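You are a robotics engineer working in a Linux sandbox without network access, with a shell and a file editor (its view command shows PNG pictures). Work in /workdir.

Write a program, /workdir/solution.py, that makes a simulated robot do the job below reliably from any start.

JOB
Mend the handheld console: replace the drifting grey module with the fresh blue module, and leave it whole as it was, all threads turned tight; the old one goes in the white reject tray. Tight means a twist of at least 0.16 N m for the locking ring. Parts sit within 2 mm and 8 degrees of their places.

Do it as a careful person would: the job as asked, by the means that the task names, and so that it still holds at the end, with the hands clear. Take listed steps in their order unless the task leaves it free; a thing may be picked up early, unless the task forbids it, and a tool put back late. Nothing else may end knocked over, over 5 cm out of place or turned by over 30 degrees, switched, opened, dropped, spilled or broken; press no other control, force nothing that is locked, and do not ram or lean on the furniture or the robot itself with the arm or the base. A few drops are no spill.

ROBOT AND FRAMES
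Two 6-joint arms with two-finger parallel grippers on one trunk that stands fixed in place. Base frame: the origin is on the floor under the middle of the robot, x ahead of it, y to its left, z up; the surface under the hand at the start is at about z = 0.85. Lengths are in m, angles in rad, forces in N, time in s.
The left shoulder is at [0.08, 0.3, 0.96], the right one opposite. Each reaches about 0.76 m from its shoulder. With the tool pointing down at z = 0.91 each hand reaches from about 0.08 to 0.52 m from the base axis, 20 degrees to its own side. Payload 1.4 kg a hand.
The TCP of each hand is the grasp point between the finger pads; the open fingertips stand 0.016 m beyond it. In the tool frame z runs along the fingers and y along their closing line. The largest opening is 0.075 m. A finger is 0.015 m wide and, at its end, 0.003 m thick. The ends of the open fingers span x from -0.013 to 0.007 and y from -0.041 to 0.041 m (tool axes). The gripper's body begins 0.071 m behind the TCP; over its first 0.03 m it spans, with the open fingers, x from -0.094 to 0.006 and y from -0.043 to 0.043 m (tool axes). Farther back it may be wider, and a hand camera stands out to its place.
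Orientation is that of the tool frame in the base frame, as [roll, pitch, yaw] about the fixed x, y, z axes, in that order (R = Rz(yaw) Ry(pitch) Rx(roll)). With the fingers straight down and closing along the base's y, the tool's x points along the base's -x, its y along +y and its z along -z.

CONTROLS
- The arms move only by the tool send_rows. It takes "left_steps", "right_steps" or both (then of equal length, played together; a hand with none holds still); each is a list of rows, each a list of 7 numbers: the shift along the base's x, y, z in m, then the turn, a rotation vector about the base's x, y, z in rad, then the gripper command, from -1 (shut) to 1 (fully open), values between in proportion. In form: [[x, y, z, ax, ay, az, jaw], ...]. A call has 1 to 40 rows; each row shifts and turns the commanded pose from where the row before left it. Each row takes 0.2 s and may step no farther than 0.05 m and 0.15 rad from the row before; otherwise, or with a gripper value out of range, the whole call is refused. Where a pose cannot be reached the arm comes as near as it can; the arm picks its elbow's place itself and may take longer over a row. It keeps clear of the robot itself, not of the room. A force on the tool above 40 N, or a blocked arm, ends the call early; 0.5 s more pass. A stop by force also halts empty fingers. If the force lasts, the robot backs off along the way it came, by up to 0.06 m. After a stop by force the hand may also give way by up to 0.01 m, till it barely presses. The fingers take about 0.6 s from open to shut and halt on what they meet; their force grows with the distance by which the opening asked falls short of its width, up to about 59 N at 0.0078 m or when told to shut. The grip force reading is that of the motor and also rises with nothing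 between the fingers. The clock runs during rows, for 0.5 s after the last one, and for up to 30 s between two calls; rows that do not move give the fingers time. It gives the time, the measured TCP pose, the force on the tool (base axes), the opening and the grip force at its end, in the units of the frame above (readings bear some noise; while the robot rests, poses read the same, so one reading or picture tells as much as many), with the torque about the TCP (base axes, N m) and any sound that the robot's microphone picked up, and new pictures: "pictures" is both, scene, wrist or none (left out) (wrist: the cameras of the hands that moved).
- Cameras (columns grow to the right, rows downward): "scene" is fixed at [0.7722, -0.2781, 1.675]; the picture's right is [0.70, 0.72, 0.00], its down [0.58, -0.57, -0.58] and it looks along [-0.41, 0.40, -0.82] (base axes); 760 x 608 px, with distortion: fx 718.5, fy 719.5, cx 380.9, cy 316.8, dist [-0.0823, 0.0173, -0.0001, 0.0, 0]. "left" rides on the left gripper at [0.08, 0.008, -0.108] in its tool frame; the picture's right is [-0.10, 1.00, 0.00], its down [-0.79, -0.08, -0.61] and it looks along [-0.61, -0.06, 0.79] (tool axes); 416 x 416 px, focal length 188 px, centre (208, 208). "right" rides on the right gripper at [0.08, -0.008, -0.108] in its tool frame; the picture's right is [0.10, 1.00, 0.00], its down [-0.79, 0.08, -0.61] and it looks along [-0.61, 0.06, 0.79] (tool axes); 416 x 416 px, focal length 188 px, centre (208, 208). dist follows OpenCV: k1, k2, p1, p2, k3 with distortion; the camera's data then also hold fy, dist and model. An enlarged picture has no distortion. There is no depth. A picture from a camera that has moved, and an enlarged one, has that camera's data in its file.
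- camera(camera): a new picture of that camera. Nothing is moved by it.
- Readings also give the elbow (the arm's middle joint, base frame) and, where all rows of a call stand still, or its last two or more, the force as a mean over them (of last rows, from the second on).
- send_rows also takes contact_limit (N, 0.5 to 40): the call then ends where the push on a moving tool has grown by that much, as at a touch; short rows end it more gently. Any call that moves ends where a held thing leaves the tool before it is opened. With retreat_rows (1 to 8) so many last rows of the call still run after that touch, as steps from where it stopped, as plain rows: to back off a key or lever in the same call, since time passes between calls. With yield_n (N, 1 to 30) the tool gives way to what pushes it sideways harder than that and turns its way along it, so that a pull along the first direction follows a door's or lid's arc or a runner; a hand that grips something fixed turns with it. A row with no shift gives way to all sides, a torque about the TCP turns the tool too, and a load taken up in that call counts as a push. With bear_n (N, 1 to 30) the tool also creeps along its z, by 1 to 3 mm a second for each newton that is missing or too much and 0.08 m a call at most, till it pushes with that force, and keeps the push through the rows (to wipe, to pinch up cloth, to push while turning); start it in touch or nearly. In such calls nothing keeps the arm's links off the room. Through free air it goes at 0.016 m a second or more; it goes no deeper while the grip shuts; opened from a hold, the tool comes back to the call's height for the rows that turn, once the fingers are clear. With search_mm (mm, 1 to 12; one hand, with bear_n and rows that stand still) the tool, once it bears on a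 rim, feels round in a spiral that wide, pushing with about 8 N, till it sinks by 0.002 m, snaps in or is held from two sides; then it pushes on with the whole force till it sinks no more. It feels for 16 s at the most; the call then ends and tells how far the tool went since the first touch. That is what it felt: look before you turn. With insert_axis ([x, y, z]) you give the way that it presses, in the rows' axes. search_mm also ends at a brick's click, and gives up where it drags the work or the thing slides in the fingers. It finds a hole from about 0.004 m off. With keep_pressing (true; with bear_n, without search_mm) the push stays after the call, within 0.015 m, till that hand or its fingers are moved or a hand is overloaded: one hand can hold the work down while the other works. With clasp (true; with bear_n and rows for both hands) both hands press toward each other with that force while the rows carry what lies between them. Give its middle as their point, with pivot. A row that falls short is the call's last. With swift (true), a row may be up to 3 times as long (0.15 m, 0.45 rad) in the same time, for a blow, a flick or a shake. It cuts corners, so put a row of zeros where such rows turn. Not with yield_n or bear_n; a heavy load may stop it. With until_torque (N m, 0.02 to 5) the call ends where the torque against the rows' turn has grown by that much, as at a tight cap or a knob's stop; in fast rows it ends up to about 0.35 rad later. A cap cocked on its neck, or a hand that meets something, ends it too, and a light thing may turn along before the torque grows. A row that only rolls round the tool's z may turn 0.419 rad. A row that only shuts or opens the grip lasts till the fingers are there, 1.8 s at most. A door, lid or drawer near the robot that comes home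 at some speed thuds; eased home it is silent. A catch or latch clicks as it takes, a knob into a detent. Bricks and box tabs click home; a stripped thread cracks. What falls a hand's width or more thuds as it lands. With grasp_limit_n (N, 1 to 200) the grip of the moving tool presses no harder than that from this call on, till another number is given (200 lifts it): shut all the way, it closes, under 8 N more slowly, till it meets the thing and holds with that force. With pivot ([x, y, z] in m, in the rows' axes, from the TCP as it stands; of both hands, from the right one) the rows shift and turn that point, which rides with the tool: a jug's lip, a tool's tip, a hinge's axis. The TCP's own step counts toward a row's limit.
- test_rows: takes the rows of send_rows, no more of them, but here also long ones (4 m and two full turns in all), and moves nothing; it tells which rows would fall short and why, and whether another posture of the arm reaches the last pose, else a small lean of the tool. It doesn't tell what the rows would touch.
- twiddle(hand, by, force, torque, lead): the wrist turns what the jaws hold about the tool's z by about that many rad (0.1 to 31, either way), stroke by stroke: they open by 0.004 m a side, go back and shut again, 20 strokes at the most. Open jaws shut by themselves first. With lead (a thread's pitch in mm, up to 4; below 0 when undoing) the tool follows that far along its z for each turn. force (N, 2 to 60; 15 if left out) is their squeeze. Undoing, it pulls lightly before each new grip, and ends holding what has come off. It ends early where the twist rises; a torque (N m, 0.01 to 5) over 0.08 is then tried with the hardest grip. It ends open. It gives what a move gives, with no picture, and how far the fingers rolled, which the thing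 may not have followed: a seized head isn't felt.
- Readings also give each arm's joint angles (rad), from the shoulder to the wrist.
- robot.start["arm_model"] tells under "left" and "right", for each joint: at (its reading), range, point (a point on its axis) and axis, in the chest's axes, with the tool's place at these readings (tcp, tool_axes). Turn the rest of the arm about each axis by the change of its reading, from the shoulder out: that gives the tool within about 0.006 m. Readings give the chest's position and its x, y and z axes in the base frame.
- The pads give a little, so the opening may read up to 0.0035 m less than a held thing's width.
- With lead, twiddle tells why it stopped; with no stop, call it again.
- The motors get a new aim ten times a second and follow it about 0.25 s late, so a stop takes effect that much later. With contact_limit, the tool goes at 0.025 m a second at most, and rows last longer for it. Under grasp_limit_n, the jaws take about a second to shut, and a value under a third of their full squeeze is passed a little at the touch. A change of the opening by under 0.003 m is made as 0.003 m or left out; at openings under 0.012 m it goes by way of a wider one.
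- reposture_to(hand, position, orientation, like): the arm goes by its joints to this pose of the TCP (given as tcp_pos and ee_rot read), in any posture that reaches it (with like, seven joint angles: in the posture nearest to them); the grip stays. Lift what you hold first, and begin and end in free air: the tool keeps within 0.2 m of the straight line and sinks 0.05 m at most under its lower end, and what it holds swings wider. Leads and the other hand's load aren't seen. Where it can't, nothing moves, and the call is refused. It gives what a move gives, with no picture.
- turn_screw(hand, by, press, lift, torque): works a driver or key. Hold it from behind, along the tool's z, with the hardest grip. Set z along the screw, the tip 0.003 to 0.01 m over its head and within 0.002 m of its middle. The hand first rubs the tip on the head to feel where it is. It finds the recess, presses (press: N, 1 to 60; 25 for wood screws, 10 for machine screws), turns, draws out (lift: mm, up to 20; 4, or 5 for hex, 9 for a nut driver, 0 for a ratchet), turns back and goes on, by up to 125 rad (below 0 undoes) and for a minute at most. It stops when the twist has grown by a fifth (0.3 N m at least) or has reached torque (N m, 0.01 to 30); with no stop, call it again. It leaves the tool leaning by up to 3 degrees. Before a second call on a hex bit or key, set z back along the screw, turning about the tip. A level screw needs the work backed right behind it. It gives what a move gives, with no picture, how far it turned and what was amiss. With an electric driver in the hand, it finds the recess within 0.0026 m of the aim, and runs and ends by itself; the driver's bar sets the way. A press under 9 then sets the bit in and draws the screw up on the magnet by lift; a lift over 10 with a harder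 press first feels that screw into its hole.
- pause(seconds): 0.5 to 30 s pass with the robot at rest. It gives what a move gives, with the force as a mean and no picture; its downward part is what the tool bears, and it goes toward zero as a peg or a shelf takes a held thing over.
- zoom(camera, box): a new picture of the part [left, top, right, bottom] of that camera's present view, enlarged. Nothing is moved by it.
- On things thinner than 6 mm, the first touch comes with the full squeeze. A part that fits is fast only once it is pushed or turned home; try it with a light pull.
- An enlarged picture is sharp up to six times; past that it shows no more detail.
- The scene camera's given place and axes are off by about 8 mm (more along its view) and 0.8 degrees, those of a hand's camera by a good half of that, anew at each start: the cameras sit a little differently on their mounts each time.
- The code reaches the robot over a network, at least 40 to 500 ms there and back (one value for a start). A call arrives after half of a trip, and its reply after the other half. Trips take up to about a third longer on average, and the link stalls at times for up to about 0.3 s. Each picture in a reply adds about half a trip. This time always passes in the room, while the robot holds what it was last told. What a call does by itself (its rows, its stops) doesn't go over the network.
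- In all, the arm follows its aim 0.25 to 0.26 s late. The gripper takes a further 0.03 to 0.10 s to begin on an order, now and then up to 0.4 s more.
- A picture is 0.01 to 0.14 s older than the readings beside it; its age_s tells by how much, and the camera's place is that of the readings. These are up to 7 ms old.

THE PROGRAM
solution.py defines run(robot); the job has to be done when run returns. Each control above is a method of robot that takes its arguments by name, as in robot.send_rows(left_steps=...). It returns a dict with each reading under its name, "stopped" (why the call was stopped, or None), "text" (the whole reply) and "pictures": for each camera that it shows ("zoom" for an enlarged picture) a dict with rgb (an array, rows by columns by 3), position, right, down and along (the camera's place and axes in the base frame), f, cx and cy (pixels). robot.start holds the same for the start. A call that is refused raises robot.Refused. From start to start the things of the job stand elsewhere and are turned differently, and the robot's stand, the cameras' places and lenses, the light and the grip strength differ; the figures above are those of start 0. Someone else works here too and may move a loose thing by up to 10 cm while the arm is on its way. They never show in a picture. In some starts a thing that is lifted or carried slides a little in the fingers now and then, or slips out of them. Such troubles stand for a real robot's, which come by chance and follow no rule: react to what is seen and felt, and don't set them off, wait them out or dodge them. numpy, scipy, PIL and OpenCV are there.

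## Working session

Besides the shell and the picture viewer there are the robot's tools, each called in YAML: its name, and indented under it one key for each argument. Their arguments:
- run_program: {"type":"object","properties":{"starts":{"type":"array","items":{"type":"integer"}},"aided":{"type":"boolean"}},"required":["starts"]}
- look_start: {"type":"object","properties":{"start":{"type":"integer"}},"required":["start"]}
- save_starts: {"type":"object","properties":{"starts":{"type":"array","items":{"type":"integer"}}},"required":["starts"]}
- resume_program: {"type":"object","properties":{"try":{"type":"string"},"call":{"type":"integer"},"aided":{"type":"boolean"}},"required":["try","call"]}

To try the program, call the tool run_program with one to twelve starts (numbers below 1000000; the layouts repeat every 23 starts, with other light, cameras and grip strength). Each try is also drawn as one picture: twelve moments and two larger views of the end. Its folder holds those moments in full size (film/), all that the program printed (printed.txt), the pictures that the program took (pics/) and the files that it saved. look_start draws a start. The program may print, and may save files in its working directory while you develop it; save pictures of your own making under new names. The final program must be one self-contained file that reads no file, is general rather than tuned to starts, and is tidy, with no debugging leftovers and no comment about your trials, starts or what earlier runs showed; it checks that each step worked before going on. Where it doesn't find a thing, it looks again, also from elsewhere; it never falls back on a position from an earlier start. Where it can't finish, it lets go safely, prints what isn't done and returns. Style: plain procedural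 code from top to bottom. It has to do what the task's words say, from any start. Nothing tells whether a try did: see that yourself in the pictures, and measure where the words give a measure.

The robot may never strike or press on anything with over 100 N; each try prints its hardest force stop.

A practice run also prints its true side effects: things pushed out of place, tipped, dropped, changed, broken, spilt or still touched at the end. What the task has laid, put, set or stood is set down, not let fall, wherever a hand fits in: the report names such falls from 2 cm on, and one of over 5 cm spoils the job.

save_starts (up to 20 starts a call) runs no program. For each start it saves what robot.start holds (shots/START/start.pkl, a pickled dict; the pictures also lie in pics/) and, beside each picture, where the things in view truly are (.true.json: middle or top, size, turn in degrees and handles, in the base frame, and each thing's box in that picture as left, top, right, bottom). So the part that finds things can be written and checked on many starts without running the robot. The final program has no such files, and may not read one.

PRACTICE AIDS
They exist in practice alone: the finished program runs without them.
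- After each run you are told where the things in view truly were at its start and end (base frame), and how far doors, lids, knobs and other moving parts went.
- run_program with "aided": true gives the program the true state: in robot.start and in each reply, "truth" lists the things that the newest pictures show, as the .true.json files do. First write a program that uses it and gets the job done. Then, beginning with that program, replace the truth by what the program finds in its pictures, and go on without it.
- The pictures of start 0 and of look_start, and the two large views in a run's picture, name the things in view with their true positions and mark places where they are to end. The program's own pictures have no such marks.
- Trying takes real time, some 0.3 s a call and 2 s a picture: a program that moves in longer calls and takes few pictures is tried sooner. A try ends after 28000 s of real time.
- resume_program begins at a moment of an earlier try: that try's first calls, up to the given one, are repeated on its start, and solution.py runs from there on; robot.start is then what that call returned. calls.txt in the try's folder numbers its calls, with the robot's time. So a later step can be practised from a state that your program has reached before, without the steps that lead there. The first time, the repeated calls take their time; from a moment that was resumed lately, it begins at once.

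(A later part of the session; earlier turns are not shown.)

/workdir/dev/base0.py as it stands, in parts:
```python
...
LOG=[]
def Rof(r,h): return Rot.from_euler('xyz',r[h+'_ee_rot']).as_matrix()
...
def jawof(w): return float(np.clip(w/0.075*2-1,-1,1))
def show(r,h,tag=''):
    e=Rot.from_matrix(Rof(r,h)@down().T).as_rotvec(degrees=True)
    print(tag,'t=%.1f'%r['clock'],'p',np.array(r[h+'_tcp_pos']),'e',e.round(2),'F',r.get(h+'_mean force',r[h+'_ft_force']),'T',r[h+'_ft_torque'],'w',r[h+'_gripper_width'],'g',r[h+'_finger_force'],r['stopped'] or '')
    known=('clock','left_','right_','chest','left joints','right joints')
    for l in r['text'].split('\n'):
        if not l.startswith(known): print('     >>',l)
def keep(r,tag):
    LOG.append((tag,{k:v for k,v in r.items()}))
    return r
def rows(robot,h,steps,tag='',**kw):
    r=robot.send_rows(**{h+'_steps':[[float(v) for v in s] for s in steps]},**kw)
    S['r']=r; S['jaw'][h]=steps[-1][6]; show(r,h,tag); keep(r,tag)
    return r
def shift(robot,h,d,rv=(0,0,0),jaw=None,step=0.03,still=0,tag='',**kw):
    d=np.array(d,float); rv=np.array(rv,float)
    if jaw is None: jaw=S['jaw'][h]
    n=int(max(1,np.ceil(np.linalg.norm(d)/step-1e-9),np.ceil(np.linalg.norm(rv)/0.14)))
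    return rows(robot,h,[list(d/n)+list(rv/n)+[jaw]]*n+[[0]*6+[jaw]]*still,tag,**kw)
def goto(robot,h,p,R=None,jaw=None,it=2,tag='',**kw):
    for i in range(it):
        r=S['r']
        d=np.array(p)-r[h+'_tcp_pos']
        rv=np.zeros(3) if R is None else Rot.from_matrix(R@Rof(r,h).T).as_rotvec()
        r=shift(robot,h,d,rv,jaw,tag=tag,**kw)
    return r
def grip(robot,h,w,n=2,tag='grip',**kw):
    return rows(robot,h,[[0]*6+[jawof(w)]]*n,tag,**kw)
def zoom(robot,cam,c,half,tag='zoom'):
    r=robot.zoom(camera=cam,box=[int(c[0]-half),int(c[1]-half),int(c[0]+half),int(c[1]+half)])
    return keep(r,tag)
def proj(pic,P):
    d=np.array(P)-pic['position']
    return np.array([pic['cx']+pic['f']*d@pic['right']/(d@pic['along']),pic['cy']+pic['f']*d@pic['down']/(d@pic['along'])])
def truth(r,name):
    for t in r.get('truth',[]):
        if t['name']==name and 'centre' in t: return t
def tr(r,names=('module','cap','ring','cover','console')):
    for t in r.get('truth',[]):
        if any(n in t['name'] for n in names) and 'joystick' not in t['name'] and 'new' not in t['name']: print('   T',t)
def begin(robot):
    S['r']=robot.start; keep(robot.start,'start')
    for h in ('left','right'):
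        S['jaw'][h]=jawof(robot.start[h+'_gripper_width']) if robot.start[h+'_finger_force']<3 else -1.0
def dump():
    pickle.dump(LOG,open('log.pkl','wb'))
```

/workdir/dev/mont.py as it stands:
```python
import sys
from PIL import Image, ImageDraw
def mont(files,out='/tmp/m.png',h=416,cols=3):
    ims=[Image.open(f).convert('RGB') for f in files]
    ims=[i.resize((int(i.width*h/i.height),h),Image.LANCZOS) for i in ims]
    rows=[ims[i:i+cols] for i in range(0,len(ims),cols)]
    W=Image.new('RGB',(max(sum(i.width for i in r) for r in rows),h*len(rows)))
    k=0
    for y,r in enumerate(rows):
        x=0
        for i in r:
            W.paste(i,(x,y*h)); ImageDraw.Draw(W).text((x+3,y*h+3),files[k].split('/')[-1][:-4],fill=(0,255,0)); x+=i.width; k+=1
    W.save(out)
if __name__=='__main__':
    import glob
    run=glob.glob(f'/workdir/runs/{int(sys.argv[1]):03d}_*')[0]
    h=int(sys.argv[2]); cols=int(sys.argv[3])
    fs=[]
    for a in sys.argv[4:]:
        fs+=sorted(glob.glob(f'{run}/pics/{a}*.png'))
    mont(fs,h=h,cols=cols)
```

View /tmp/m.png

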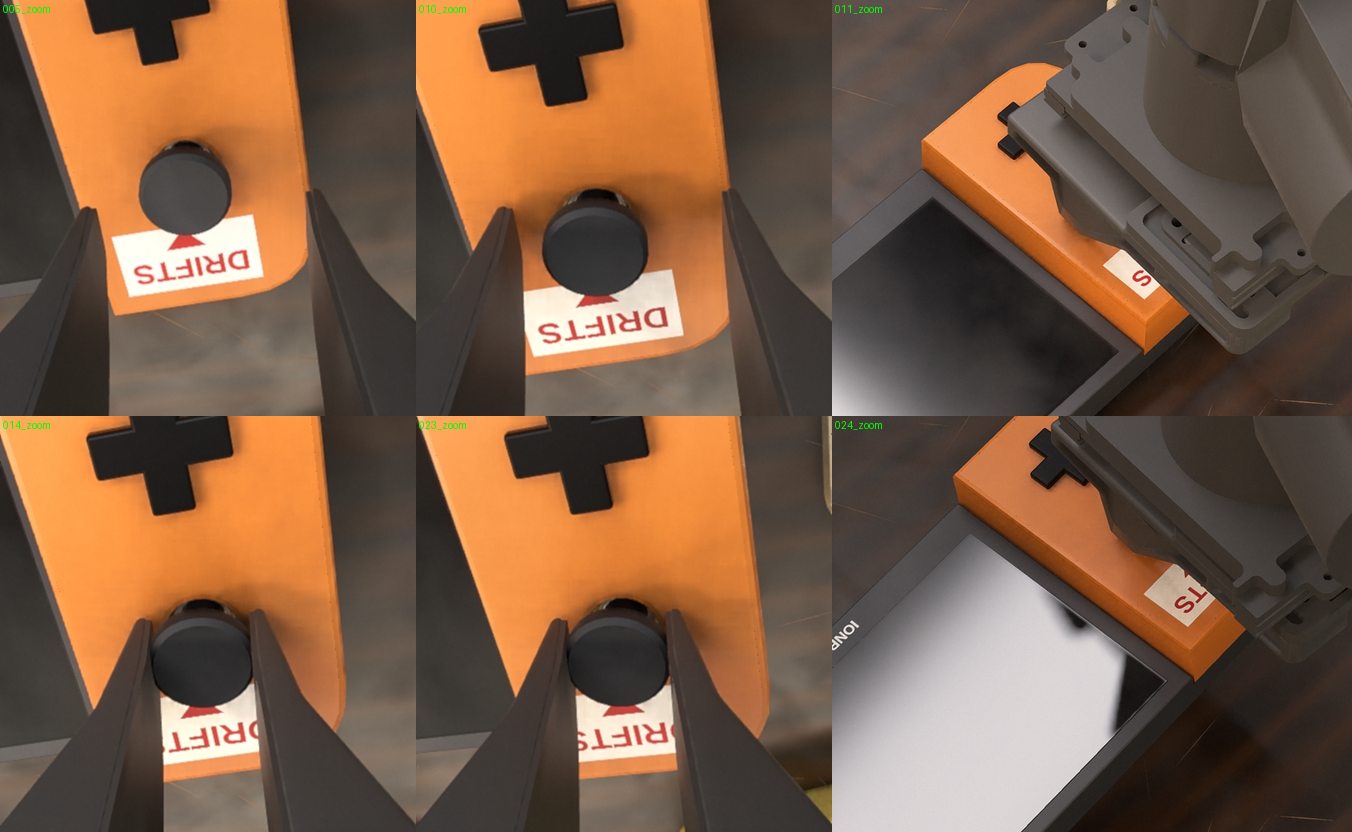

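```bash
cd /workdir; cat > dev/kin.py <<'E'
import numpy as np, pickle
from scipy.spatial.transform import Rotation as Rot
from scipy.optimize import least_squares
np.set_printoptions(precision=4,suppress=True,linewidth=170)
st=pickle.load(open('/workdir/shots/0/start.pkl','rb'))
AM=st['arm_model']; CH=np.array(st['chest position'])
IDX=[0,1,3,4,5,6]
def fk(h,q,pts=False):
    m=AM[h]; R=np.eye(3); t=np.zeros(3); P=[]
    for i,qi in zip(IDX,q):
        a=np.array(m['axis'][i]); a=a/np.linalg.norm(a); p=np.array(m['point'][i])
        P.append(R@p+t+CH)
        Ri=Rot.from_rotvec(a*(qi-m['at'][i])).as_matrix()
        t=t+R@(p-Ri@p); R=R@Ri
    A=np.array(m['tool_axes']).T
    u,s,vt=np.linalg.svd(A); A=u@vt
    if pts: return R@np.array(m['tcp'])+t+CH,R@A,P
    return R@np.array(m['tcp'])+t+CH,R@A
def ik(h,p,R,q0=None):
    m=AM[h]; lo=np.array([m['range'][i][0] for i in IDX]); hi=np.array([m['range'][i][1] for i in IDX])
    if q0 is None: q0=np.array([m['at'][i] for i in IDX])
    def f(q):
        pp,RR=fk(h,q)
        return np.r_[pp-p,0.2*Rot.from_matrix(RR@R.T).as_rotvec()]
    s=least_squares(f,q0,bounds=(lo,hi))
    return s.x,np.linalg.norm(s.fun)
def down(yaw=0.0): return Rot.from_euler('z',yaw).as_matrix()@np.diag([-1.,1,-1])
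if __name__=='__main__':
    print(fk('left',[0.428, 0.766, 0.885, 1.478, 1.573, 0.421]))
    for p in ([0.432,0.111],[0.482,0.211],[0.482,0.111],[0.482,0.061],[0.432,0.061],[0.559,0.213],[0.33,-0.135]):
      for z in (0.885,0.95):
        out=''
        for yaw in range(-180,180,15):
            q,e=ik('left',np.r_[p,z],down(np.radians(yaw)))
            out+=' %4d:%s'%(yaw,'%.2f'%q[3] if e<3e-4 else '-%2.0f-'%(e*1000)) if -150<=yaw<=105 else ''
        print(p,z,out)
E
python3 dev/kin.py
```

```text
(array([0.4302, 0.1118, 0.9495]), array([[-0.9999,  0.007 ,  0.0123],
       [ 0.0069,  1.    , -0.0031],
       [-0.0124, -0.003 , -0.9999]]))
[0.432, 0.111] 0.885  -150:1.07 -135:1.10 -120:1.12 -105:1.15  -90:1.18  -75:1.21  -60:1.23  -45:1.25  -30:1.26  -15:1.25    0:1.24   15:1.22   30:1.19   45:1.17   60:1.14   75:1.11   90:1.08  105:-25-
[0.432, 0.111] 0.95  -150:1.32 -135:1.34 -120:1.37 -105:1.40  -90:1.44  -75:1.47  -60:1.50  -45:1.53  -30:1.54  -15:1.53    0:1.51   15:1.49   30:1.45   45:1.42   60:1.38   75:1.35   90:1.33  105:-25-
[0.482, 0.211] 0.885  -150:-45- -135:1.11 -120:1.13 -105:1.16  -90:1.19  -75:1.23  -60:1.26  -45:1.29  -30:1.31  -15:1.32    0:1.31   15:1.30   30:1.27   45:1.24   60:1.21   75:1.17   90:1.14  105:1.11
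[0.482, 0.211] 0.95  -150:-45- -135:1.35 -120:1.38 -105:1.41  -90:1.45  -75:1.49  -60:- 0-  -45:- 3-  -30:- 5-  -15:- 6-    0:- 6-   15:- 4-   30:- 2-   45:1.51   60:1.47   75:1.43   90:1.39  105:1.36
[0.482, 0.111] 0.885  -150:- 9- -135:1.21 -120:1.25 -105:1.30  -90:1.35  -75:1.41  -60:1.46  -45:1.52  -30:- 1-  -15:- 0-    0:1.51   15:1.45   30:1.39   45:1.34   60:1.29   75:1.24   90:1.21  105:-19-
[0.482, 0.111] 0.95  -150:- 9- -135:1.48 -120:1.53 -105:- 4-  -90:- 9-  -75:-13-  -60:-17-  -45:-19-  -30:-21-  -15:-21-    0:-19-   15:-16-   30:-12-   45:- 8-   60:- 3-   75:1.52   90:1.47  105:-19-
[0.482, 0.061] 0.885  -150:1.27 -135:1.32 -120:1.38 -105:1.46  -90:- 2-  -75:- 6-  -60:-10-  -45:-13-  -30:-14-  -15:-13-    0:-10-   15:- 7-   30:- 2-   45:1.46   60:1.38   75:1.32   90:1.27  105:-37-
[0.482, 0.061] 0.95  -150:- 1- -135:- 6- -120:-11- -105:-16-  -90:-21-  -75:-25-  -60:-29-  -45:-31-  -30:-32-  -15:-31-    0:-29-   15:-26-   30:-21-   45:-16-   60:-11-   75:- 6-   90:- 2-  105:-37-
[0.432, 0.061] 0.885  -150:1.14 -135:1.17 -120:1.21 -105:1.24  -90:1.28  -75:1.32  -60:1.35  -45:1.37  -30:1.37  -15:1.36    0:1.34   15:1.31   30:1.27   45:1.23   60:1.19   75:1.16   90:1.13  105:-44-
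[0.432, 0.061] 0.95  -150:1.39 -135:1.42 -120:1.47 -105:1.52  -90:- 3-  -75:- 6-  -60:- 9-  -45:-11-  -30:-11-  -15:-10-    0:- 8-   15:- 5-   30:- 1-   45:1.50   60:1.45   75:1.41   90:1.38  105:-44-
[0.559, 0.213] 0.885  -150:-55- -135:- 8- -120:1.42 -105:1.53  -90:- 6-  -75:-12-  -60:-17-  -45:-22-  -30:-25-  -15:-26-    0:-26-   15:-24-   30:-20-   45:-16-   60:-10-   75:- 4-   90:1.48  105:1.40
[0.559, 0.213] 0.95  -150:-56- -135:-12- -120:-13- -105:-19-  -90:-24-  -75:-30-  -60:-35-  -45:-39-  -30:-42-  -15:-44-    0:-43-   15:-41-   30:-38-   45:-33-   60:-28-   75:-22-   90:-17-  105:-12-
[0.33, -0.135] 0.885  -150:- 4- -135:-10- -120:-16- -105:-22-  -90:-26-  -75:-29-  -60:-30-  -45:-29-  -30:-27-  -15:-23-    0:-18-   15:-12-   30:- 5-   45:1.52   60:1.42   75:-34-   90:-80-  105:-126-
[0.33, -0.135] 0.95  -150:-22- -135:-28- -120:-34- -105:-39-  -90:-43-  -75:-46-  -60:-47-  -45:-46-  -30:-44-  -15:-40-    0:-35-   15:-30-   30:-24-   45:-18-   60:-13-   75:-35-   90:-81-  105:-127-
```

save_starts:
  starts: [23,24,25,26,27,28,29,30,31,32,33,34,35,36,37,38,39,40,41,42]

```text
shots/23: start.pkl, pics/000_scene.true.json, pics/000_right.true.json, pics/000_left.true.json
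shots/24: start.pkl, pics/000_scene.true.json, pics/000_right.true.json, pics/000_left.true.json
shots/25: start.pkl, pics/000_scene.true.json, pics/000_right.true.json, pics/000_left.true.json
shots/26: start.pkl, pics/000_scene.true.json, pics/000_right.true.json, pics/000_left.true.json
shots/27: start.pkl, pics/000_scene.true.json, pics/000_right.true.json, pics/000_left.true.json
shots/28: start.pkl, pics/000_scene.true.json, pics/000_right.true.json, pics/000_left.true.json
shots/29: start.pkl, pics/000_scene.true.json, pics/000_right.true.json, pics/000_left.true.json
shots/30: start.pkl, pics/000_scene.true.json, pics/000_right.true.json, pics/000_left.true.json
shots/31: start.pkl, pics/000_scene.true.json, pics/000_right.true.json, pics/000_left.true.json
shots/32: start.pkl, pics/000_scene.true.json, pics/000_right.true.json, pics/000_left.true.json
shots/33: start.pkl, pics/000_scene.true.json, pics/000_right.true.json, pics/000_left.true.json
shots/34: start.pkl, pics/000_scene.true.json, pics/000_right.true.json, pics/000_left.true.json
shots/35: start.pkl, pics/000_scene.true.json, pics/000_right.true.json, pics/000_left.true.json
shots/36: start.pkl, pics/000_scene.true.json, pics/000_right.true.json, pics/000_left.true.json
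shots/37: start.pkl, pics/000_scene.true.json, pics/000_right.true.json, pics/000_left.true.json
shots/38: start.pkl, pics/000_scene.true.json, pics/000_right.true.json, pics/000_left.true.json
shots/39: start.pkl, pics/000_scene.true.json, pics/000_right.true.json, pics/000_left.true.json
shots/40: start.pkl, pics/000_scene.true.json, pics/000_right.true.json, pics/000_left.true.json
shots/41: start.pkl, pics/000_scene.true.json, pics/000_right.true.json, pics/000_left.true.json
shots/42: start.pkl, pics/000_scene.true.json, pics/000_right.true.json, pics/000_left.true.json
```

```bash
cd /workdir; cat > dev/tab.py <<'E'
import json,os
for s in sorted((int(x) for x in os.listdir('shots')),key=lambda s:(s%23,s)):
    T={}
    for c in ['scene','left','right']:
        for t in json.load(open(f'shots/{s}/pics/000_{c}.true.json'))['things']:
            if 'centre' in t: T[t['name']]=t
    cam=json.load(open(f'shots/{s}/pics/000_scene.json'))
    f=lambda n:(T[n]['centre'][:2]+[T[n]['yaw']]) if n in T else None
    print(s,'cam',[round(v,2) for v in cam['position']],'mod',f('fresh blue module'),'con',f('handheld console'),'sp',f('spares tray'),'rej',f('white reject tray'))
E
rm tab.py; python3 dev/tab.py | awk '$1>22 || $1<3'
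```

```text
0 cam [0.77, -0.28, 1.68] mod [0.521, 0.292, 77.0] con [0.42, 0.02, -90.0] sp [0.41, 0.225, -90.0] rej [0.41, -0.185, -90.0]
23 cam [0.83, 0.58, 1.35] mod [0.521, 0.292, 77.0] con [0.42, 0.02, -90.0] sp [0.41, 0.225, -90.0] rej [0.41, -0.185, -90.0]
1 cam [0.88, -0.47, 1.33] mod [0.372, 0.084, 9.0] con [0.47, 0.02, -90.0] sp [0.46, 0.225, -90.0] rej [0.46, -0.185, -90.0]
24 cam [0.81, 0.58, 1.23] mod [0.372, 0.084, 9.0] con [0.47, 0.02, -90.0] sp [0.46, 0.225, -90.0] rej [0.46, -0.185, -90.0]
2 cam [0.8, -0.63, 1.2] mod [0.445, 0.32, 119.0] con [0.47, 0.02, -90.0] sp [0.46, 0.225, -90.0] rej [0.46, -0.185, -90.0]
25 cam [0.96, 0.81, 1.62] mod [0.445, 0.32, 119.0] con [0.47, 0.02, -90.0] sp [0.46, 0.225, -90.0] rej [0.46, -0.185, -90.0]
26 cam [0.8, -0.45, 1.47] mod [0.513, 0.059, -11.0] con [0.42, 0.07, -90.0] sp [0.41, 0.275, -90.0] rej [0.41, -0.135, -90.0]
27 cam [0.87, -0.33, 1.55] mod [0.559, 0.213, 93.0] con [0.47, 0.12, -90.0] sp [0.46, 0.325, -90.0] rej [0.46, -0.085, -90.0]
28 cam [0.74, 0.45, 1.58] mod [0.453, 0.316, -101.0] con [0.42, 0.02, -90.0] sp [0.41, 0.225, -90.0] rej [0.41, -0.185, -90.0]
29 cam [0.86, 0.54, 1.23] mod [0.373, 0.086, -174.0] con [0.47, 0.02, -90.0] sp [0.46, 0.225, -90.0] rej [0.46, -0.185, -90.0]
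30 cam [0.89, 0.54, 1.36] mod [0.461, 0.326, -71.0] con [0.47, 0.02, -90.0] sp [0.46, 0.225, -90.0] rej [0.46, -0.185, -90.0]
31 cam [0.79, -0.15, 1.66] mod [0.509, 0.207, -55.0] con [0.42, 0.12, -90.0] sp [0.41, 0.325, -90.0] rej [0.41, -0.085, -90.0]
32 cam [0.09, -0.12, 1.77] mod [0.508, 0.242, 58.0] con [0.42, -0.03, -90.0] sp [0.41, 0.175, -90.0] rej [0.41, -0.235, -90.0]
33 cam [-0.24, 0.36, 1.43] mod [0.448, 0.319, -92.0] con [0.47, 0.07, -90.0] sp [0.465, 0.291, -129.0] rej [0.46, -0.135, -90.0]
34 cam [0.88, -0.03, 1.59] mod [0.367, 0.061, 83.0] con [0.47, 0.12, -90.0] sp [0.46, 0.325, -90.0] rej [0.46, -0.085, -90.0]
35 cam [0.88, 0.54, 1.28] mod [0.379, 0.081, -171.0] con [0.47, -0.03, -90.0] sp [0.46, 0.175, -90.0] rej [0.46, -0.235, -90.0]
36 cam [0.78, -0.43, 1.51] mod [0.379, 0.277, 89.0] con [0.47, 0.07, -90.0] sp [0.46, 0.275, -90.0] rej [0.46, -0.135, -90.0]
37 cam [0.78, -0.17, 1.63] mod [0.33, -0.135, -86.0] con [0.42, 0.02, -90.0] sp [0.41, 0.225, -90.0] rej [0.41, -0.185, -90.0]
38 cam [0.81, 0.59, 1.28] mod [0.517, 0.078, 69.0] con [0.42, -0.03, -90.0] sp [0.41, 0.175, -90.0] rej [0.41, -0.235, -90.0]
39 cam [0.83, -0.27, 1.54] mod [0.336, 0.139, -115.0] con [0.42, 0.02, -90.0] sp [0.41, 0.225, -90.0] rej [0.41, -0.185, -90.0]
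40 cam [0.76, -0.59, 1.32] mod [0.377, 0.031, -139.0] con [0.47, 0.02, -90.0] sp [0.46, 0.225, -90.0] rej [0.46, -0.185, -90.0]
41 cam [0.83, 0.93, 1.43] mod [0.383, 0.072, 85.0] con [0.47, 0.07, -90.0] sp [0.46, 0.275, -90.0] rej [0.46, -0.135, -90.0]
42 cam [0.73, 0.71, 1.31] mod [0.406, 0.371, 5.0] con [0.47, 0.07, -90.0] sp [0.46, 0.275, -90.0] rej [0.46, -0.135, -90.0]
```

```bash
cd /workdir; cat >> dev/base0.py <<'E'
def holdR(az,lean):
    z=np.array([np.sin(lean)*np.cos(az),np.sin(lean)*np.sin(az),-np.cos(lean)])
    x=np.array([-np.sin(az),np.cos(az),0])
    return np.c_[x,np.cross(z,x),z]
E
cat > dev/e1.py <<'E'
def run(robot):
    begin(robot)
    sc=robot.start['pictures']['scene']
    cap=np.array([0.432,0.111,0.89])
    R=holdR(np.radians(50),np.radians(35))
    tip=np.array([0.43,0.03,0.868])
    goto(robot,'right',[0.38,-0.25,0.96],down(),it=1,jaw=-1)
    goto(robot,'right',tip-R[:,2]*0.016+[0,0,0.05],R,it=2)
    goto(robot,'right',tip-R[:,2]*0.016+[0,0,0.012],R,it=2,pictures='both')
    r=shift(robot,'right',[0,0,-0.02],step=0.003,contact_limit=8,pictures='wrist')
    r=rows(robot,'right',[[0]*6+[-1]]*5,bear_n=20,keep_pressing=True,insert_axis=[0,0,-1],pictures='both')
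    goto(robot,'left',[0.398,0.30,0.94],down(),it=1)
    goto(robot,'left',[0.432,0.111,0.93],down(),jaw=jawof(0.04),it=2)
    r=goto(robot,'left',[0.432,0.113,0.904],down(),it=2)
    grip(robot,'left',0,grasp_limit_n=40)
    for i in range(6):
        r=shift(robot,'left',[0,0,0.005],still=2); show(r,'right','   R')
    r=shift(robot,'left',[0,0,0.02],still=2,pictures='both'); tr(r)
    zoom(robot,'left',(208,190),50)
    keep(robot.camera(camera='right'),'cam')
    dump()
E
cat dev/base0.py dev/e1.py > solution.py
```

```text
(no output)
```

run_program:
  starts: [0]
  aided: true

```text
start 0: the program ran to its end; ended at 29 s after 22 calls; force stops 0; side effects: handheld is still touched; picture: runs/006_start0/film.png
truly, at the start (base frame, m): fresh blue module middle [0.521, 0.292, 0.861], turned 77.0 degrees; console grip cover middle [0.42, 0.111, 0.874], turned -90.0 degrees; console thumb cap middle [0.432, 0.111, 0.887], turned -90.0 degrees; white reject tray top [0.41, -0.185, 0.854], turned -90.0 degrees; spares tray middle [0.41, 0.225, 0.853], turned -90.0 degrees; white reject tray middle [0.41, -0.185, 0.853], turned -90.0 degrees; rubber stamp middle [0.615, 0.335, 0.889], turned -90.0 degrees; board brush middle [0.595, -0.2, 0.867], turned -10.0 degrees; repair ticket middle [0.587, 0.45, 0.85], turned -90.0 degrees; sponge middle [0.6, 0.17, 0.866]; handheld console middle [0.42, 0.02, 0.873], turned -90.0 degrees; ink pad middle [0.7, 0.445, 0.858], turned -90.0 degrees; flux-stained main board middle [0.613, -0.05, 0.854], turned -90.0 degrees; scrap tray middle [0.72, 0.25, 0.867], turned -90.0 degrees; worn joystick module middle [0.723, 0.272, 0.863], turned -90.0 degrees; new joystick module middle [0.696,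 0.16, 0.863], turned -90.0 degrees
truly, at the end (base frame, m): fresh blue module middle [0.521, 0.292, 0.861], turned 77.0 degrees; console grip cover middle [0.434, 0.129, 0.874], turned -89.0 degrees; console thumb cap middle [0.446, 0.129, 0.887], turned -89.0 degrees; drifting grey module middle [0.446, 0.128, 0.875], turned -89.0 degrees; white reject tray top [0.41, -0.185, 0.854], turned -90.0 degrees; handheld console middle [0.436, 0.038, 0.873], turned -89.0 degrees; spares tray middle [0.41, 0.225, 0.853], turned -90.0 degrees; flux-stained main board middle [0.613, -0.05, 0.854], turned -90.0 degrees; sponge middle [0.6, 0.17, 0.866]; board tray middle [0.655, -0.05, 0.856], turned -90.0 degrees; white reject tray middle [0.41, -0.185, 0.853], turned -90.0 degrees; new joystick module middle [0.696, 0.084, 0.863], turned -90.0 degrees; new joystick module middle [0.696, 0.122, 0.863], turned -90.0 degrees; unsoldered main board middle [0.701, -0.05, 0.854], turned -90.0 degrees; new joystick module middle [0.696, 0.16, 0.863], turned -90.0 degrees; board brush middle [0.595, -0.2, 0.867], turned -10.0 degrees
1.0, 0.2, 0.6] T [0.02, -0.03, -0.01] w 0.04 g 0.0 
 t=16.2 p [0.4332 0.1111 0.9119] e [ 0.02 -0.29  0.21] F [7.0, -4.8, 7.2] T [0.14, -0.01, 0.0] w 0.04 g 0.1 
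 t=17.0 p [0.433  0.1114 0.9112] e [-0.32 -0.92  0.2 ] F [5.5, -3.3, 10.1] T [0.21, -0.02, 0.01] w 0.04 g 0.0 
grip t=19.3 p [0.4327 0.117  0.9114] e [ 0.09 -0.69 -0.03] F [2.47, -0.85, 7.96] T [0.08, -0.04, 0.0] w 0.0 g 22.9 
 t=20.5 p [0.4325 0.1172 0.9116] e [ 0.09 -0.69  0.09] F [-2.7, 1.48, 4.19] T [0.06, -0.03, 0.02] w 0.0 g 23.3 
   R t=20.5 p [0.4433 0.0421 0.8819] e [ 41.53 -15.71 -37.01] F [-1.83, -2.03, 8.4] T [-0.12, 0.0, -0.01] w 0.0 g 42.8 
 t=21.8 p [0.4323 0.1175 0.9119] e [ 0.21 -0.29  0.09] F [-6.51, 2.92, 0.72] T [0.06, -0.04, -0.03] w 0.0 g 22.6 
   R t=21.8 p [0.4433 0.0421 0.8819] e [ 41.62 -15.8  -36.98] F [-1.83, -1.86, 8.41] T [-0.09, -0.03, 0.02] w 0.0 g 42.6 
 t=23.0 p [0.4314 0.1177 0.9128] e [0.38 0.11 0.02] F [-5.0, 2.07, -0.25] T [0.07, -0.03, 0.02] w 0.0 g 22.8 
   R t=23.0 p [0.4433 0.0422 0.8819] e [ 41.62 -15.8  -36.98] F [-1.85, -1.52, 8.44] T [-0.1, -0.01, 0.0] w 0.0 g 42.4 
 t=24.3 p [0.4308 0.1186 0.9143] e [0.61 0.52 0.09] F [-4.4, 2.32, -1.29] T [0.0, -0.01, 0.06] w 0.0 g 23.1 
   R t=24.3 p [0.4433 0.0422 0.8819] e [ 41.62 -15.8  -36.98] F [-1.6, -2.05, 8.11] T [-0.1, -0.04, -0.01] w 0.0 g 43.0 
 t=25.5 p [0.4304 0.1183 0.9189] e [0.61 0.52 0.09] F [-4.78, 1.94, -1.26] T [0.05, -0.04, 0.01] w 0.0 g 23.3 
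   R t=25.5 p [0.4433 0.0422 0.8819] e [ 41.62 -15.8  -36.98] F [-2.0, -1.59, 8.25] T [-0.09, -0.02, -0.02] w 0.0 g 42.0 
 t=26.8 p [0.4315 0.1177 0.9244] e [0.49 0.4  0.02] F [-5.6, 2.45, -1.13] T [0.03, -0.04, 0.03] w 0.0 g 23.4 
   R t=26.8 p [0.4433 0.0422 0.8819] e [ 41.62 -15.8  -36.98] F [-1.94, -1.41, 8.54] T [-0.09, -0.04, -0.02] w 0.0 g 42.2 
 t=28.1 p [0.4308 0.1178 0.946 ] e [0.49 0.29 0.02] F [-7.05, 3.08, -1.83] T [0.06, -0.04, -0.04] w 0.0 g 23.7 
   T {'name': 'fresh blue module', 'centre': [0.521, 0.292, 0.861], 'size': [0.024, 0.021, 0.022], 'yaw': 77.0, 'tilt': 0, 'foot_top_z': [0.85, 0.872]}
   T {'name': 'console grip cover', 'centre': [0.434, 0.129, 0.874], 'size': [0.054, 0.1, 0.02], 'yaw': -89.0, 'tilt': 0, 'foot_top_z': [0.864, 0.884]}
   T {'name': 'console thumb cap', 'centre': [0.446, 0.129, 0.887], 'size': [0.02, 0.02, 0.018], 'yaw': -89.0, 'tilt': 0, 'foot_top_z': [0.878, 0.896]}
   T {'name': 'handheld console', 'centre': [0.436, 0.038, 0.873], 'size': [0.236, 0.1, 0.046], 'yaw': -89.0, 'tilt': 0, 'foot_top_z': [0.85, 0.896]}
```

```bash
cd /workdir; head -16 runs/006_start0/printed.txt; ls runs/006_start0/pics/*.png | xargs -n1 basename | tr '\n' ' '; python3 dev/mont.py 6 416 3 005_scene 005_right 007_scene 007_right 020_scene 022_right
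```

```text
 t=1.4 p [ 0.3782 -0.25    0.9544] e [0.21 0.92 0.03] F [-0.2, -1.1, -2.2] T [0.04, -0.04, 0.0] w 0.0 g 42.3 
 t=4.1 p [0.4264 0.0228 0.9432] e [ 33.92 -13.05 -38.99] F [-3.4, -2.4, 0.0] T [0.0, 0.04, 0.09] w 0.0 g 42.7 
 t=4.9 p [0.4245 0.0224 0.9318] e [ 33.04 -12.39 -38.86] F [1.1, -0.2, 1.6] T [-0.04, 0.1, -0.03] w 0.0 g 42.7 
 t=6.0 p [0.4238 0.024  0.8926] e [ 33.83 -12.4  -38.58] F [0.0, -1.2, 2.0] T [-0.06, 0.06, -0.01] w 0.0 g 42.5 
 t=7.0 p [0.4237 0.0231 0.892 ] e [ 33.44 -12.3  -38.72] F [-1.9, -1.1, 1.3] T [0.02, 0.02, -0.03] w 0.0 g 43.1 
 t=9.3 p [0.4273 0.0264 0.8853] e [ 34.74 -12.8  -38.49] F [0.0, 0.5, 0.3] T [-0.03, 0.04, 0.02] w 0.0 g 43.0 stopped in row 7 (right hand): the force on the tool changed by as much as was asked; the commanded pose now lies on the row's line, as far along as the tool got
     >> stopped in row 7 (right hand): the force on the tool changed by as much as was asked; the commanded pose now lies on the row's line, as far along as the tool got
 t=11.1 p [0.4364 0.0346 0.8832] e [ 38.46 -14.79 -37.56] F [-0.77, -0.94, 5.49] T [-0.07, -0.01, 0.01] w 0.0 g 42.4 
 t=12.3 p [0.3958 0.301  0.9347] e [ 0.32  0.92 -0.21] F [2.8, 0.1, -1.6] T [0.01, -0.04, 0.04] w 0.075 g 0.0 
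 t=14.3 p [0.4334 0.1099 0.9375] e [-0.61 -1.2  -0.21] F [-7.8, 3.2, -2.9] T [-0.04, -0.02, -0.03] w 0.04 g 0.1 
 t=15.2 p [0.4331 0.1103 0.9323] e [-0.32 -0.52  0.2 ] F [-1.0, 0.2, 0.6] T [0.02, -0.03, -0.01] w 0.04 g 0.0 
 t=16.2 p [0.4332 0.1111 0.9119] e [ 0.02 -0.29  0.21] F [7.0, -4.8, 7.2] T [0.14, -0.01, 0.0] w 0.04 g 0.1 
 t=17.0 p [0.433  0.1114 0.9112] e [-0.32 -0.92  0.2 ] F [5.5, -3.3, 10.1] T [0.21, -0.02, 0.01] w 0.04 g 0.0 
grip t=19.3 p [0.4327 0.117  0.9114] e [ 0.09 -0.69 -0.03] F [2.47, -0.85, 7.96] T [0.08, -0.04, 0.0] w 0.0 g 22.9 
 t=20.5 p [0.4325 0.1172 0.9116] e [ 0.09 -0.69  0.09] F [-2.7, 1.48, 4.19] T [0.06, -0.03, 0.02] w 0.0 g 23.3 
   R t=20.5 p [0.4433 0.0421 0.8819] e [ 41.53 -15.71 -37.01] F [-1.83, -2.03, 8.4] T [-0.12, 0.0, -0.01] w 0.0 g 42.8 
000_left.png 000_right.png 000_scene.png 004_right.png 004_scene.png 005_right.png 005_scene.png 006_right.png 007_right.png 007_scene.png 023_left.png 023_scene.png 024_zoom.png 025_right.png 
```

View /tmp/m.png

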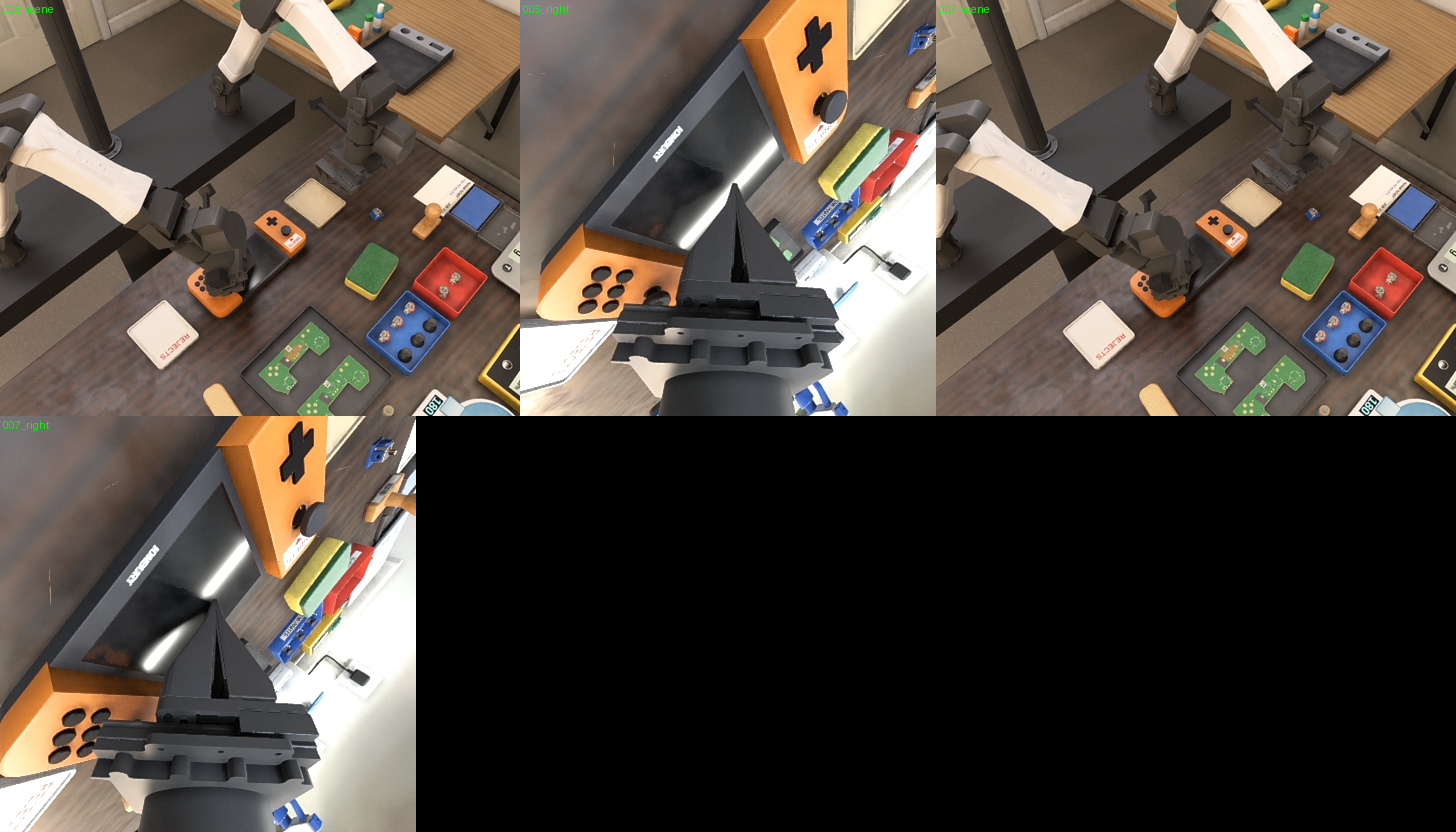

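```bash
cd /workdir; cat > dev/e2.py <<'E'
def run(robot):
    begin(robot)
    rng=np.random.default_rng(0)
    con=np.array(truth(robot.start,'console grip cover')['centre'])
    h='left'
    p=np.array(robot.start[h+'_tcp_pos']); R=Rof(robot.start,h)
    CMD=[]
    def to(pt,Rt,jaw=1,**kw):
        nonlocal p,R
        r=shift(robot,h,pt-p,Rot.from_matrix(Rt@R.T).as_rotvec(),jaw,still=2,tag='mv',**kw)
        p,R=pt,Rt; r['cmd']=(p,R); LOG[-1][1]['cmd']=(p,R)
        return r
    to(p+[0,0,0.05],down())
    for k in range(16):
        yaw=[0,0,0.5,1.0,1.4,1.0,0.5,0,-0.5,-1,-1.5,-2,-1.5,-0.7,0,0][k]
        Rt=Rot.from_rotvec(rng.normal(0,0.08,3)*[1,1,0]).as_matrix()@down(yaw)
        pt=con+[0,0,0.05]+rng.uniform(-1,1,3)*[0.02,0.02,0.008]
        r=to(pt,Rt,jaw=[1,0.3,-0.5,1][k%4],pictures='wrist')
        c=proj(r['pictures']['left'],con+[0,0,0.008])
        zoom(robot,'left',np.clip(c,100,316),100)
    pt=con+[0,0,0.05]; to(pt,down())
    for ax in range(6):
        for s in [1]*6+[-1]*12+[1]*6:
            d=np.zeros(6); d[ax]=s*(0.0015 if ax<3 else 0.008)
            to(p+d[:3],Rot.from_rotvec(d[3:]).as_matrix()@R)
    dump()
E
cat dev/base0.py dev/e2.py > solution.py
```

```text
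(no output)
```

run_program:
  starts: [0]
  aided: true

```text
start 0: the program ran to its end; ended at 218 s after 178 calls; force stops 0; side effects: none; picture: runs/007_start0/film.png
truly, at the start (base frame, m): fresh blue module middle [0.521, 0.292, 0.861], turned 77.0 degrees; console grip cover middle [0.42, 0.111, 0.874], turned -90.0 degrees; console thumb cap middle [0.432, 0.111, 0.887], turned -90.0 degrees; white reject tray top [0.41, -0.185, 0.854], turned -90.0 degrees; spares tray middle [0.41, 0.225, 0.853], turned -90.0 degrees; white reject tray middle [0.41, -0.185, 0.853], turned -90.0 degrees; rubber stamp middle [0.615, 0.335, 0.889], turned -90.0 degrees; board brush middle [0.595, -0.2, 0.867], turned -10.0 degrees; repair ticket middle [0.587, 0.45, 0.85], turned -90.0 degrees; sponge middle [0.6, 0.17, 0.866]; handheld console middle [0.42, 0.02, 0.873], turned -90.0 degrees; ink pad middle [0.7, 0.445, 0.858], turned -90.0 degrees; flux-stained main board middle [0.613, -0.05, 0.854], turned -90.0 degrees; scrap tray middle [0.72, 0.25, 0.867], turned -90.0 degrees; worn joystick module middle [0.723, 0.272, 0.863], turned -90.0 degrees; new joystick module middle [0.696, 0.16, 0.863], turned -90.0 degrees
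truly, at the end (base frame, m): fresh blue module middle [0.521, 0.292, 0.861], turned 77.0 degrees; console grip cover middle [0.408, 0.107, 0.874], turned -93.0 degrees; console thumb cap middle [0.42, 0.106, 0.887], turned -93.0 degrees; white reject tray top [0.41, -0.185, 0.854], turned -90.0 degrees; spares tray middle [0.41, 0.225, 0.853], turned -90.0 degrees; white reject tray middle [0.41, -0.185, 0.853], turned -90.0 degrees; handheld console middle [0.403, 0.016, 0.873], turned -93.0 degrees; sponge middle [0.6, 0.17, 0.866]; board brush middle [0.595, -0.2, 0.867], turned -10.0 degrees; flux-stained main board middle [0.613, -0.05, 0.854], turned -90.0 degrees; new joystick module middle [0.696, 0.122, 0.863], turned -90.0 degrees; new joystick module middle [0.696, 0.16, 0.863], turned -90.0 degrees; new joystick module middle [0.696, 0.084, 0.863], turned -90.0 degrees; rubber stamp middle [0.615, 0.335, 0.889], turned -90.0 degrees; board tray middle [0.655, -0.05, 0.856], turned -90.0 degrees; parts tray middle [0.72, 0.12, 0.861], turned -90.0 degrees
w 0.075 g 0.1 
mv t=193.1 p [0.4141 0.1204 0.9115] e [ 1.17 -1.7  -9.01] F [1.25, -0.66, 0.18] T [0.01, 0.03, -0.06] w 0.075 g 0.0 
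mv t=194.4 p [0.4141 0.1204 0.9115] e [ 1.17 -1.7  -9.01] F [0.29, -0.27, 0.51] T [0.01, 0.0, -0.01] w 0.075 g 0.0 
mv t=195.6 p [0.4142 0.1203 0.9105] e [ 1.17 -1.81 -8.38] F [2.68, -1.59, 1.34] T [0.02, 0.0, -0.05] w 0.075 g 0.0 
mv t=196.9 p [0.4141 0.1204 0.9105] e [ 1.17 -1.7  -8.38] F [1.16, -0.9, 0.41] T [-0.02, 0.0, 0.0] w 0.075 g 0.0 
mv t=198.2 p [0.4143 0.1204 0.9103] e [ 1.16 -1.81 -8.49] F [1.76, -1.43, 0.94] T [0.03, 0.07, -0.03] w 0.075 g 0.0 
mv t=199.4 p [0.4132 0.1204 0.911 ] e [ 1.29 -1.6  -8.95] F [-0.08, -0.25, 0.1] T [-0.02, 0.05, 0.05] w 0.075 g 0.1 
mv t=200.7 p [0.4133 0.1207 0.911 ] e [ 1.29 -1.6  -9.24] F [0.12, -0.27, 0.45] T [0.01, 0.02, 0.03] w 0.075 g 0.1 
mv t=201.9 p [0.4133 0.1213 0.9109] e [ 1.28 -1.61 -9.75] F [-0.33, -0.35, 0.33] T [0.02, 0.05, 0.05] w 0.075 g 0.1 
mv t=203.2 p [0.4131 0.1214 0.9108] e [  1.28  -1.5  -10.16] F [-3.27, 1.49, -0.7] T [-0.01, 0.0, 0.04] w 0.075 g 0.0 
mv t=204.4 p [0.4136 0.1215 0.9109] e [  1.26  -1.62 -10.79] F [1.45, -0.51, 0.29] T [0.02, 0.01, 0.04] w 0.075 g 0.2 
mv t=205.7 p [0.4135 0.1216 0.9108] e [  1.26  -1.62 -11.19] F [-2.81, 1.57, -0.6] T [0.01, 0.01, 0.01] w 0.075 g 0.0 
mv t=206.9 p [0.4136 0.1218 0.9109] e [  1.25  -1.63 -11.47] F [1.93, -0.8, 0.65] T [0.01, 0.02, 0.04] w 0.075 g 0.0 
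mv t=208.2 p [0.4137 0.1217 0.9109] e [  1.25  -1.63 -12.16] F [0.5, -0.4, 0.29] T [-0.01, 0.0, 0.03] w 0.075 g 0.0 
mv t=209.4 p [0.4134 0.1216 0.9109] e [  1.24  -1.64 -12.39] F [-2.71, 1.5, -0.76] T [0.04, -0.03, 0.07] w 0.075 g 0.1 
mv t=210.7 p [0.4135 0.1218 0.9109] e [  1.23  -1.64 -12.96] F [-1.71, 0.84, -0.14] T [0.03, 0.04, 0.02] w 0.075 g 0.1 
mv t=211.9 p [0.4134 0.122  0.911 ] e [  1.36  -1.6  -12.85] F [-2.78, 1.37, -0.94] T [0.04, -0.02, -0.01] w 0.075 g 0.1 
mv t=213.2 p [0.4134 0.1215 0.911 ] e [  1.24  -1.64 -12.5 ] F [0.08, -0.09, 0.09] T [0.01, 0.02, -0.02] w 0.075 g 0.0 
mv t=214.4 p [0.4136 0.1217 0.9109] e [  1.24  -1.64 -12.28] F [-1.96, 0.93, -0.38] T [0.0, 0.03, -0.02] w 0.075 g 0.1 
mv t=215.7 p [0.4135 0.1212 0.9109] e [  1.25  -1.63 -11.87] F [-2.19, 0.93, -0.22] T [-0.01, 0.03, -0.04] w 0.075 g 0.1 
mv t=217.0 p [0.4138 0.1212 0.911 ] e [  1.24  -1.74 -11.47] F [2.89, -1.51, 1.24] T [0.02, 0.0, -0.05] w 0.075 g 0.0 
mv t=218.2 p [0.4136 0.1207 0.911 ] e [  1.25  -1.73 -10.78] F [1.79, -0.86, 0.76] T [0.01, 0.07, -0.06] w 0.075 g 0.1
```

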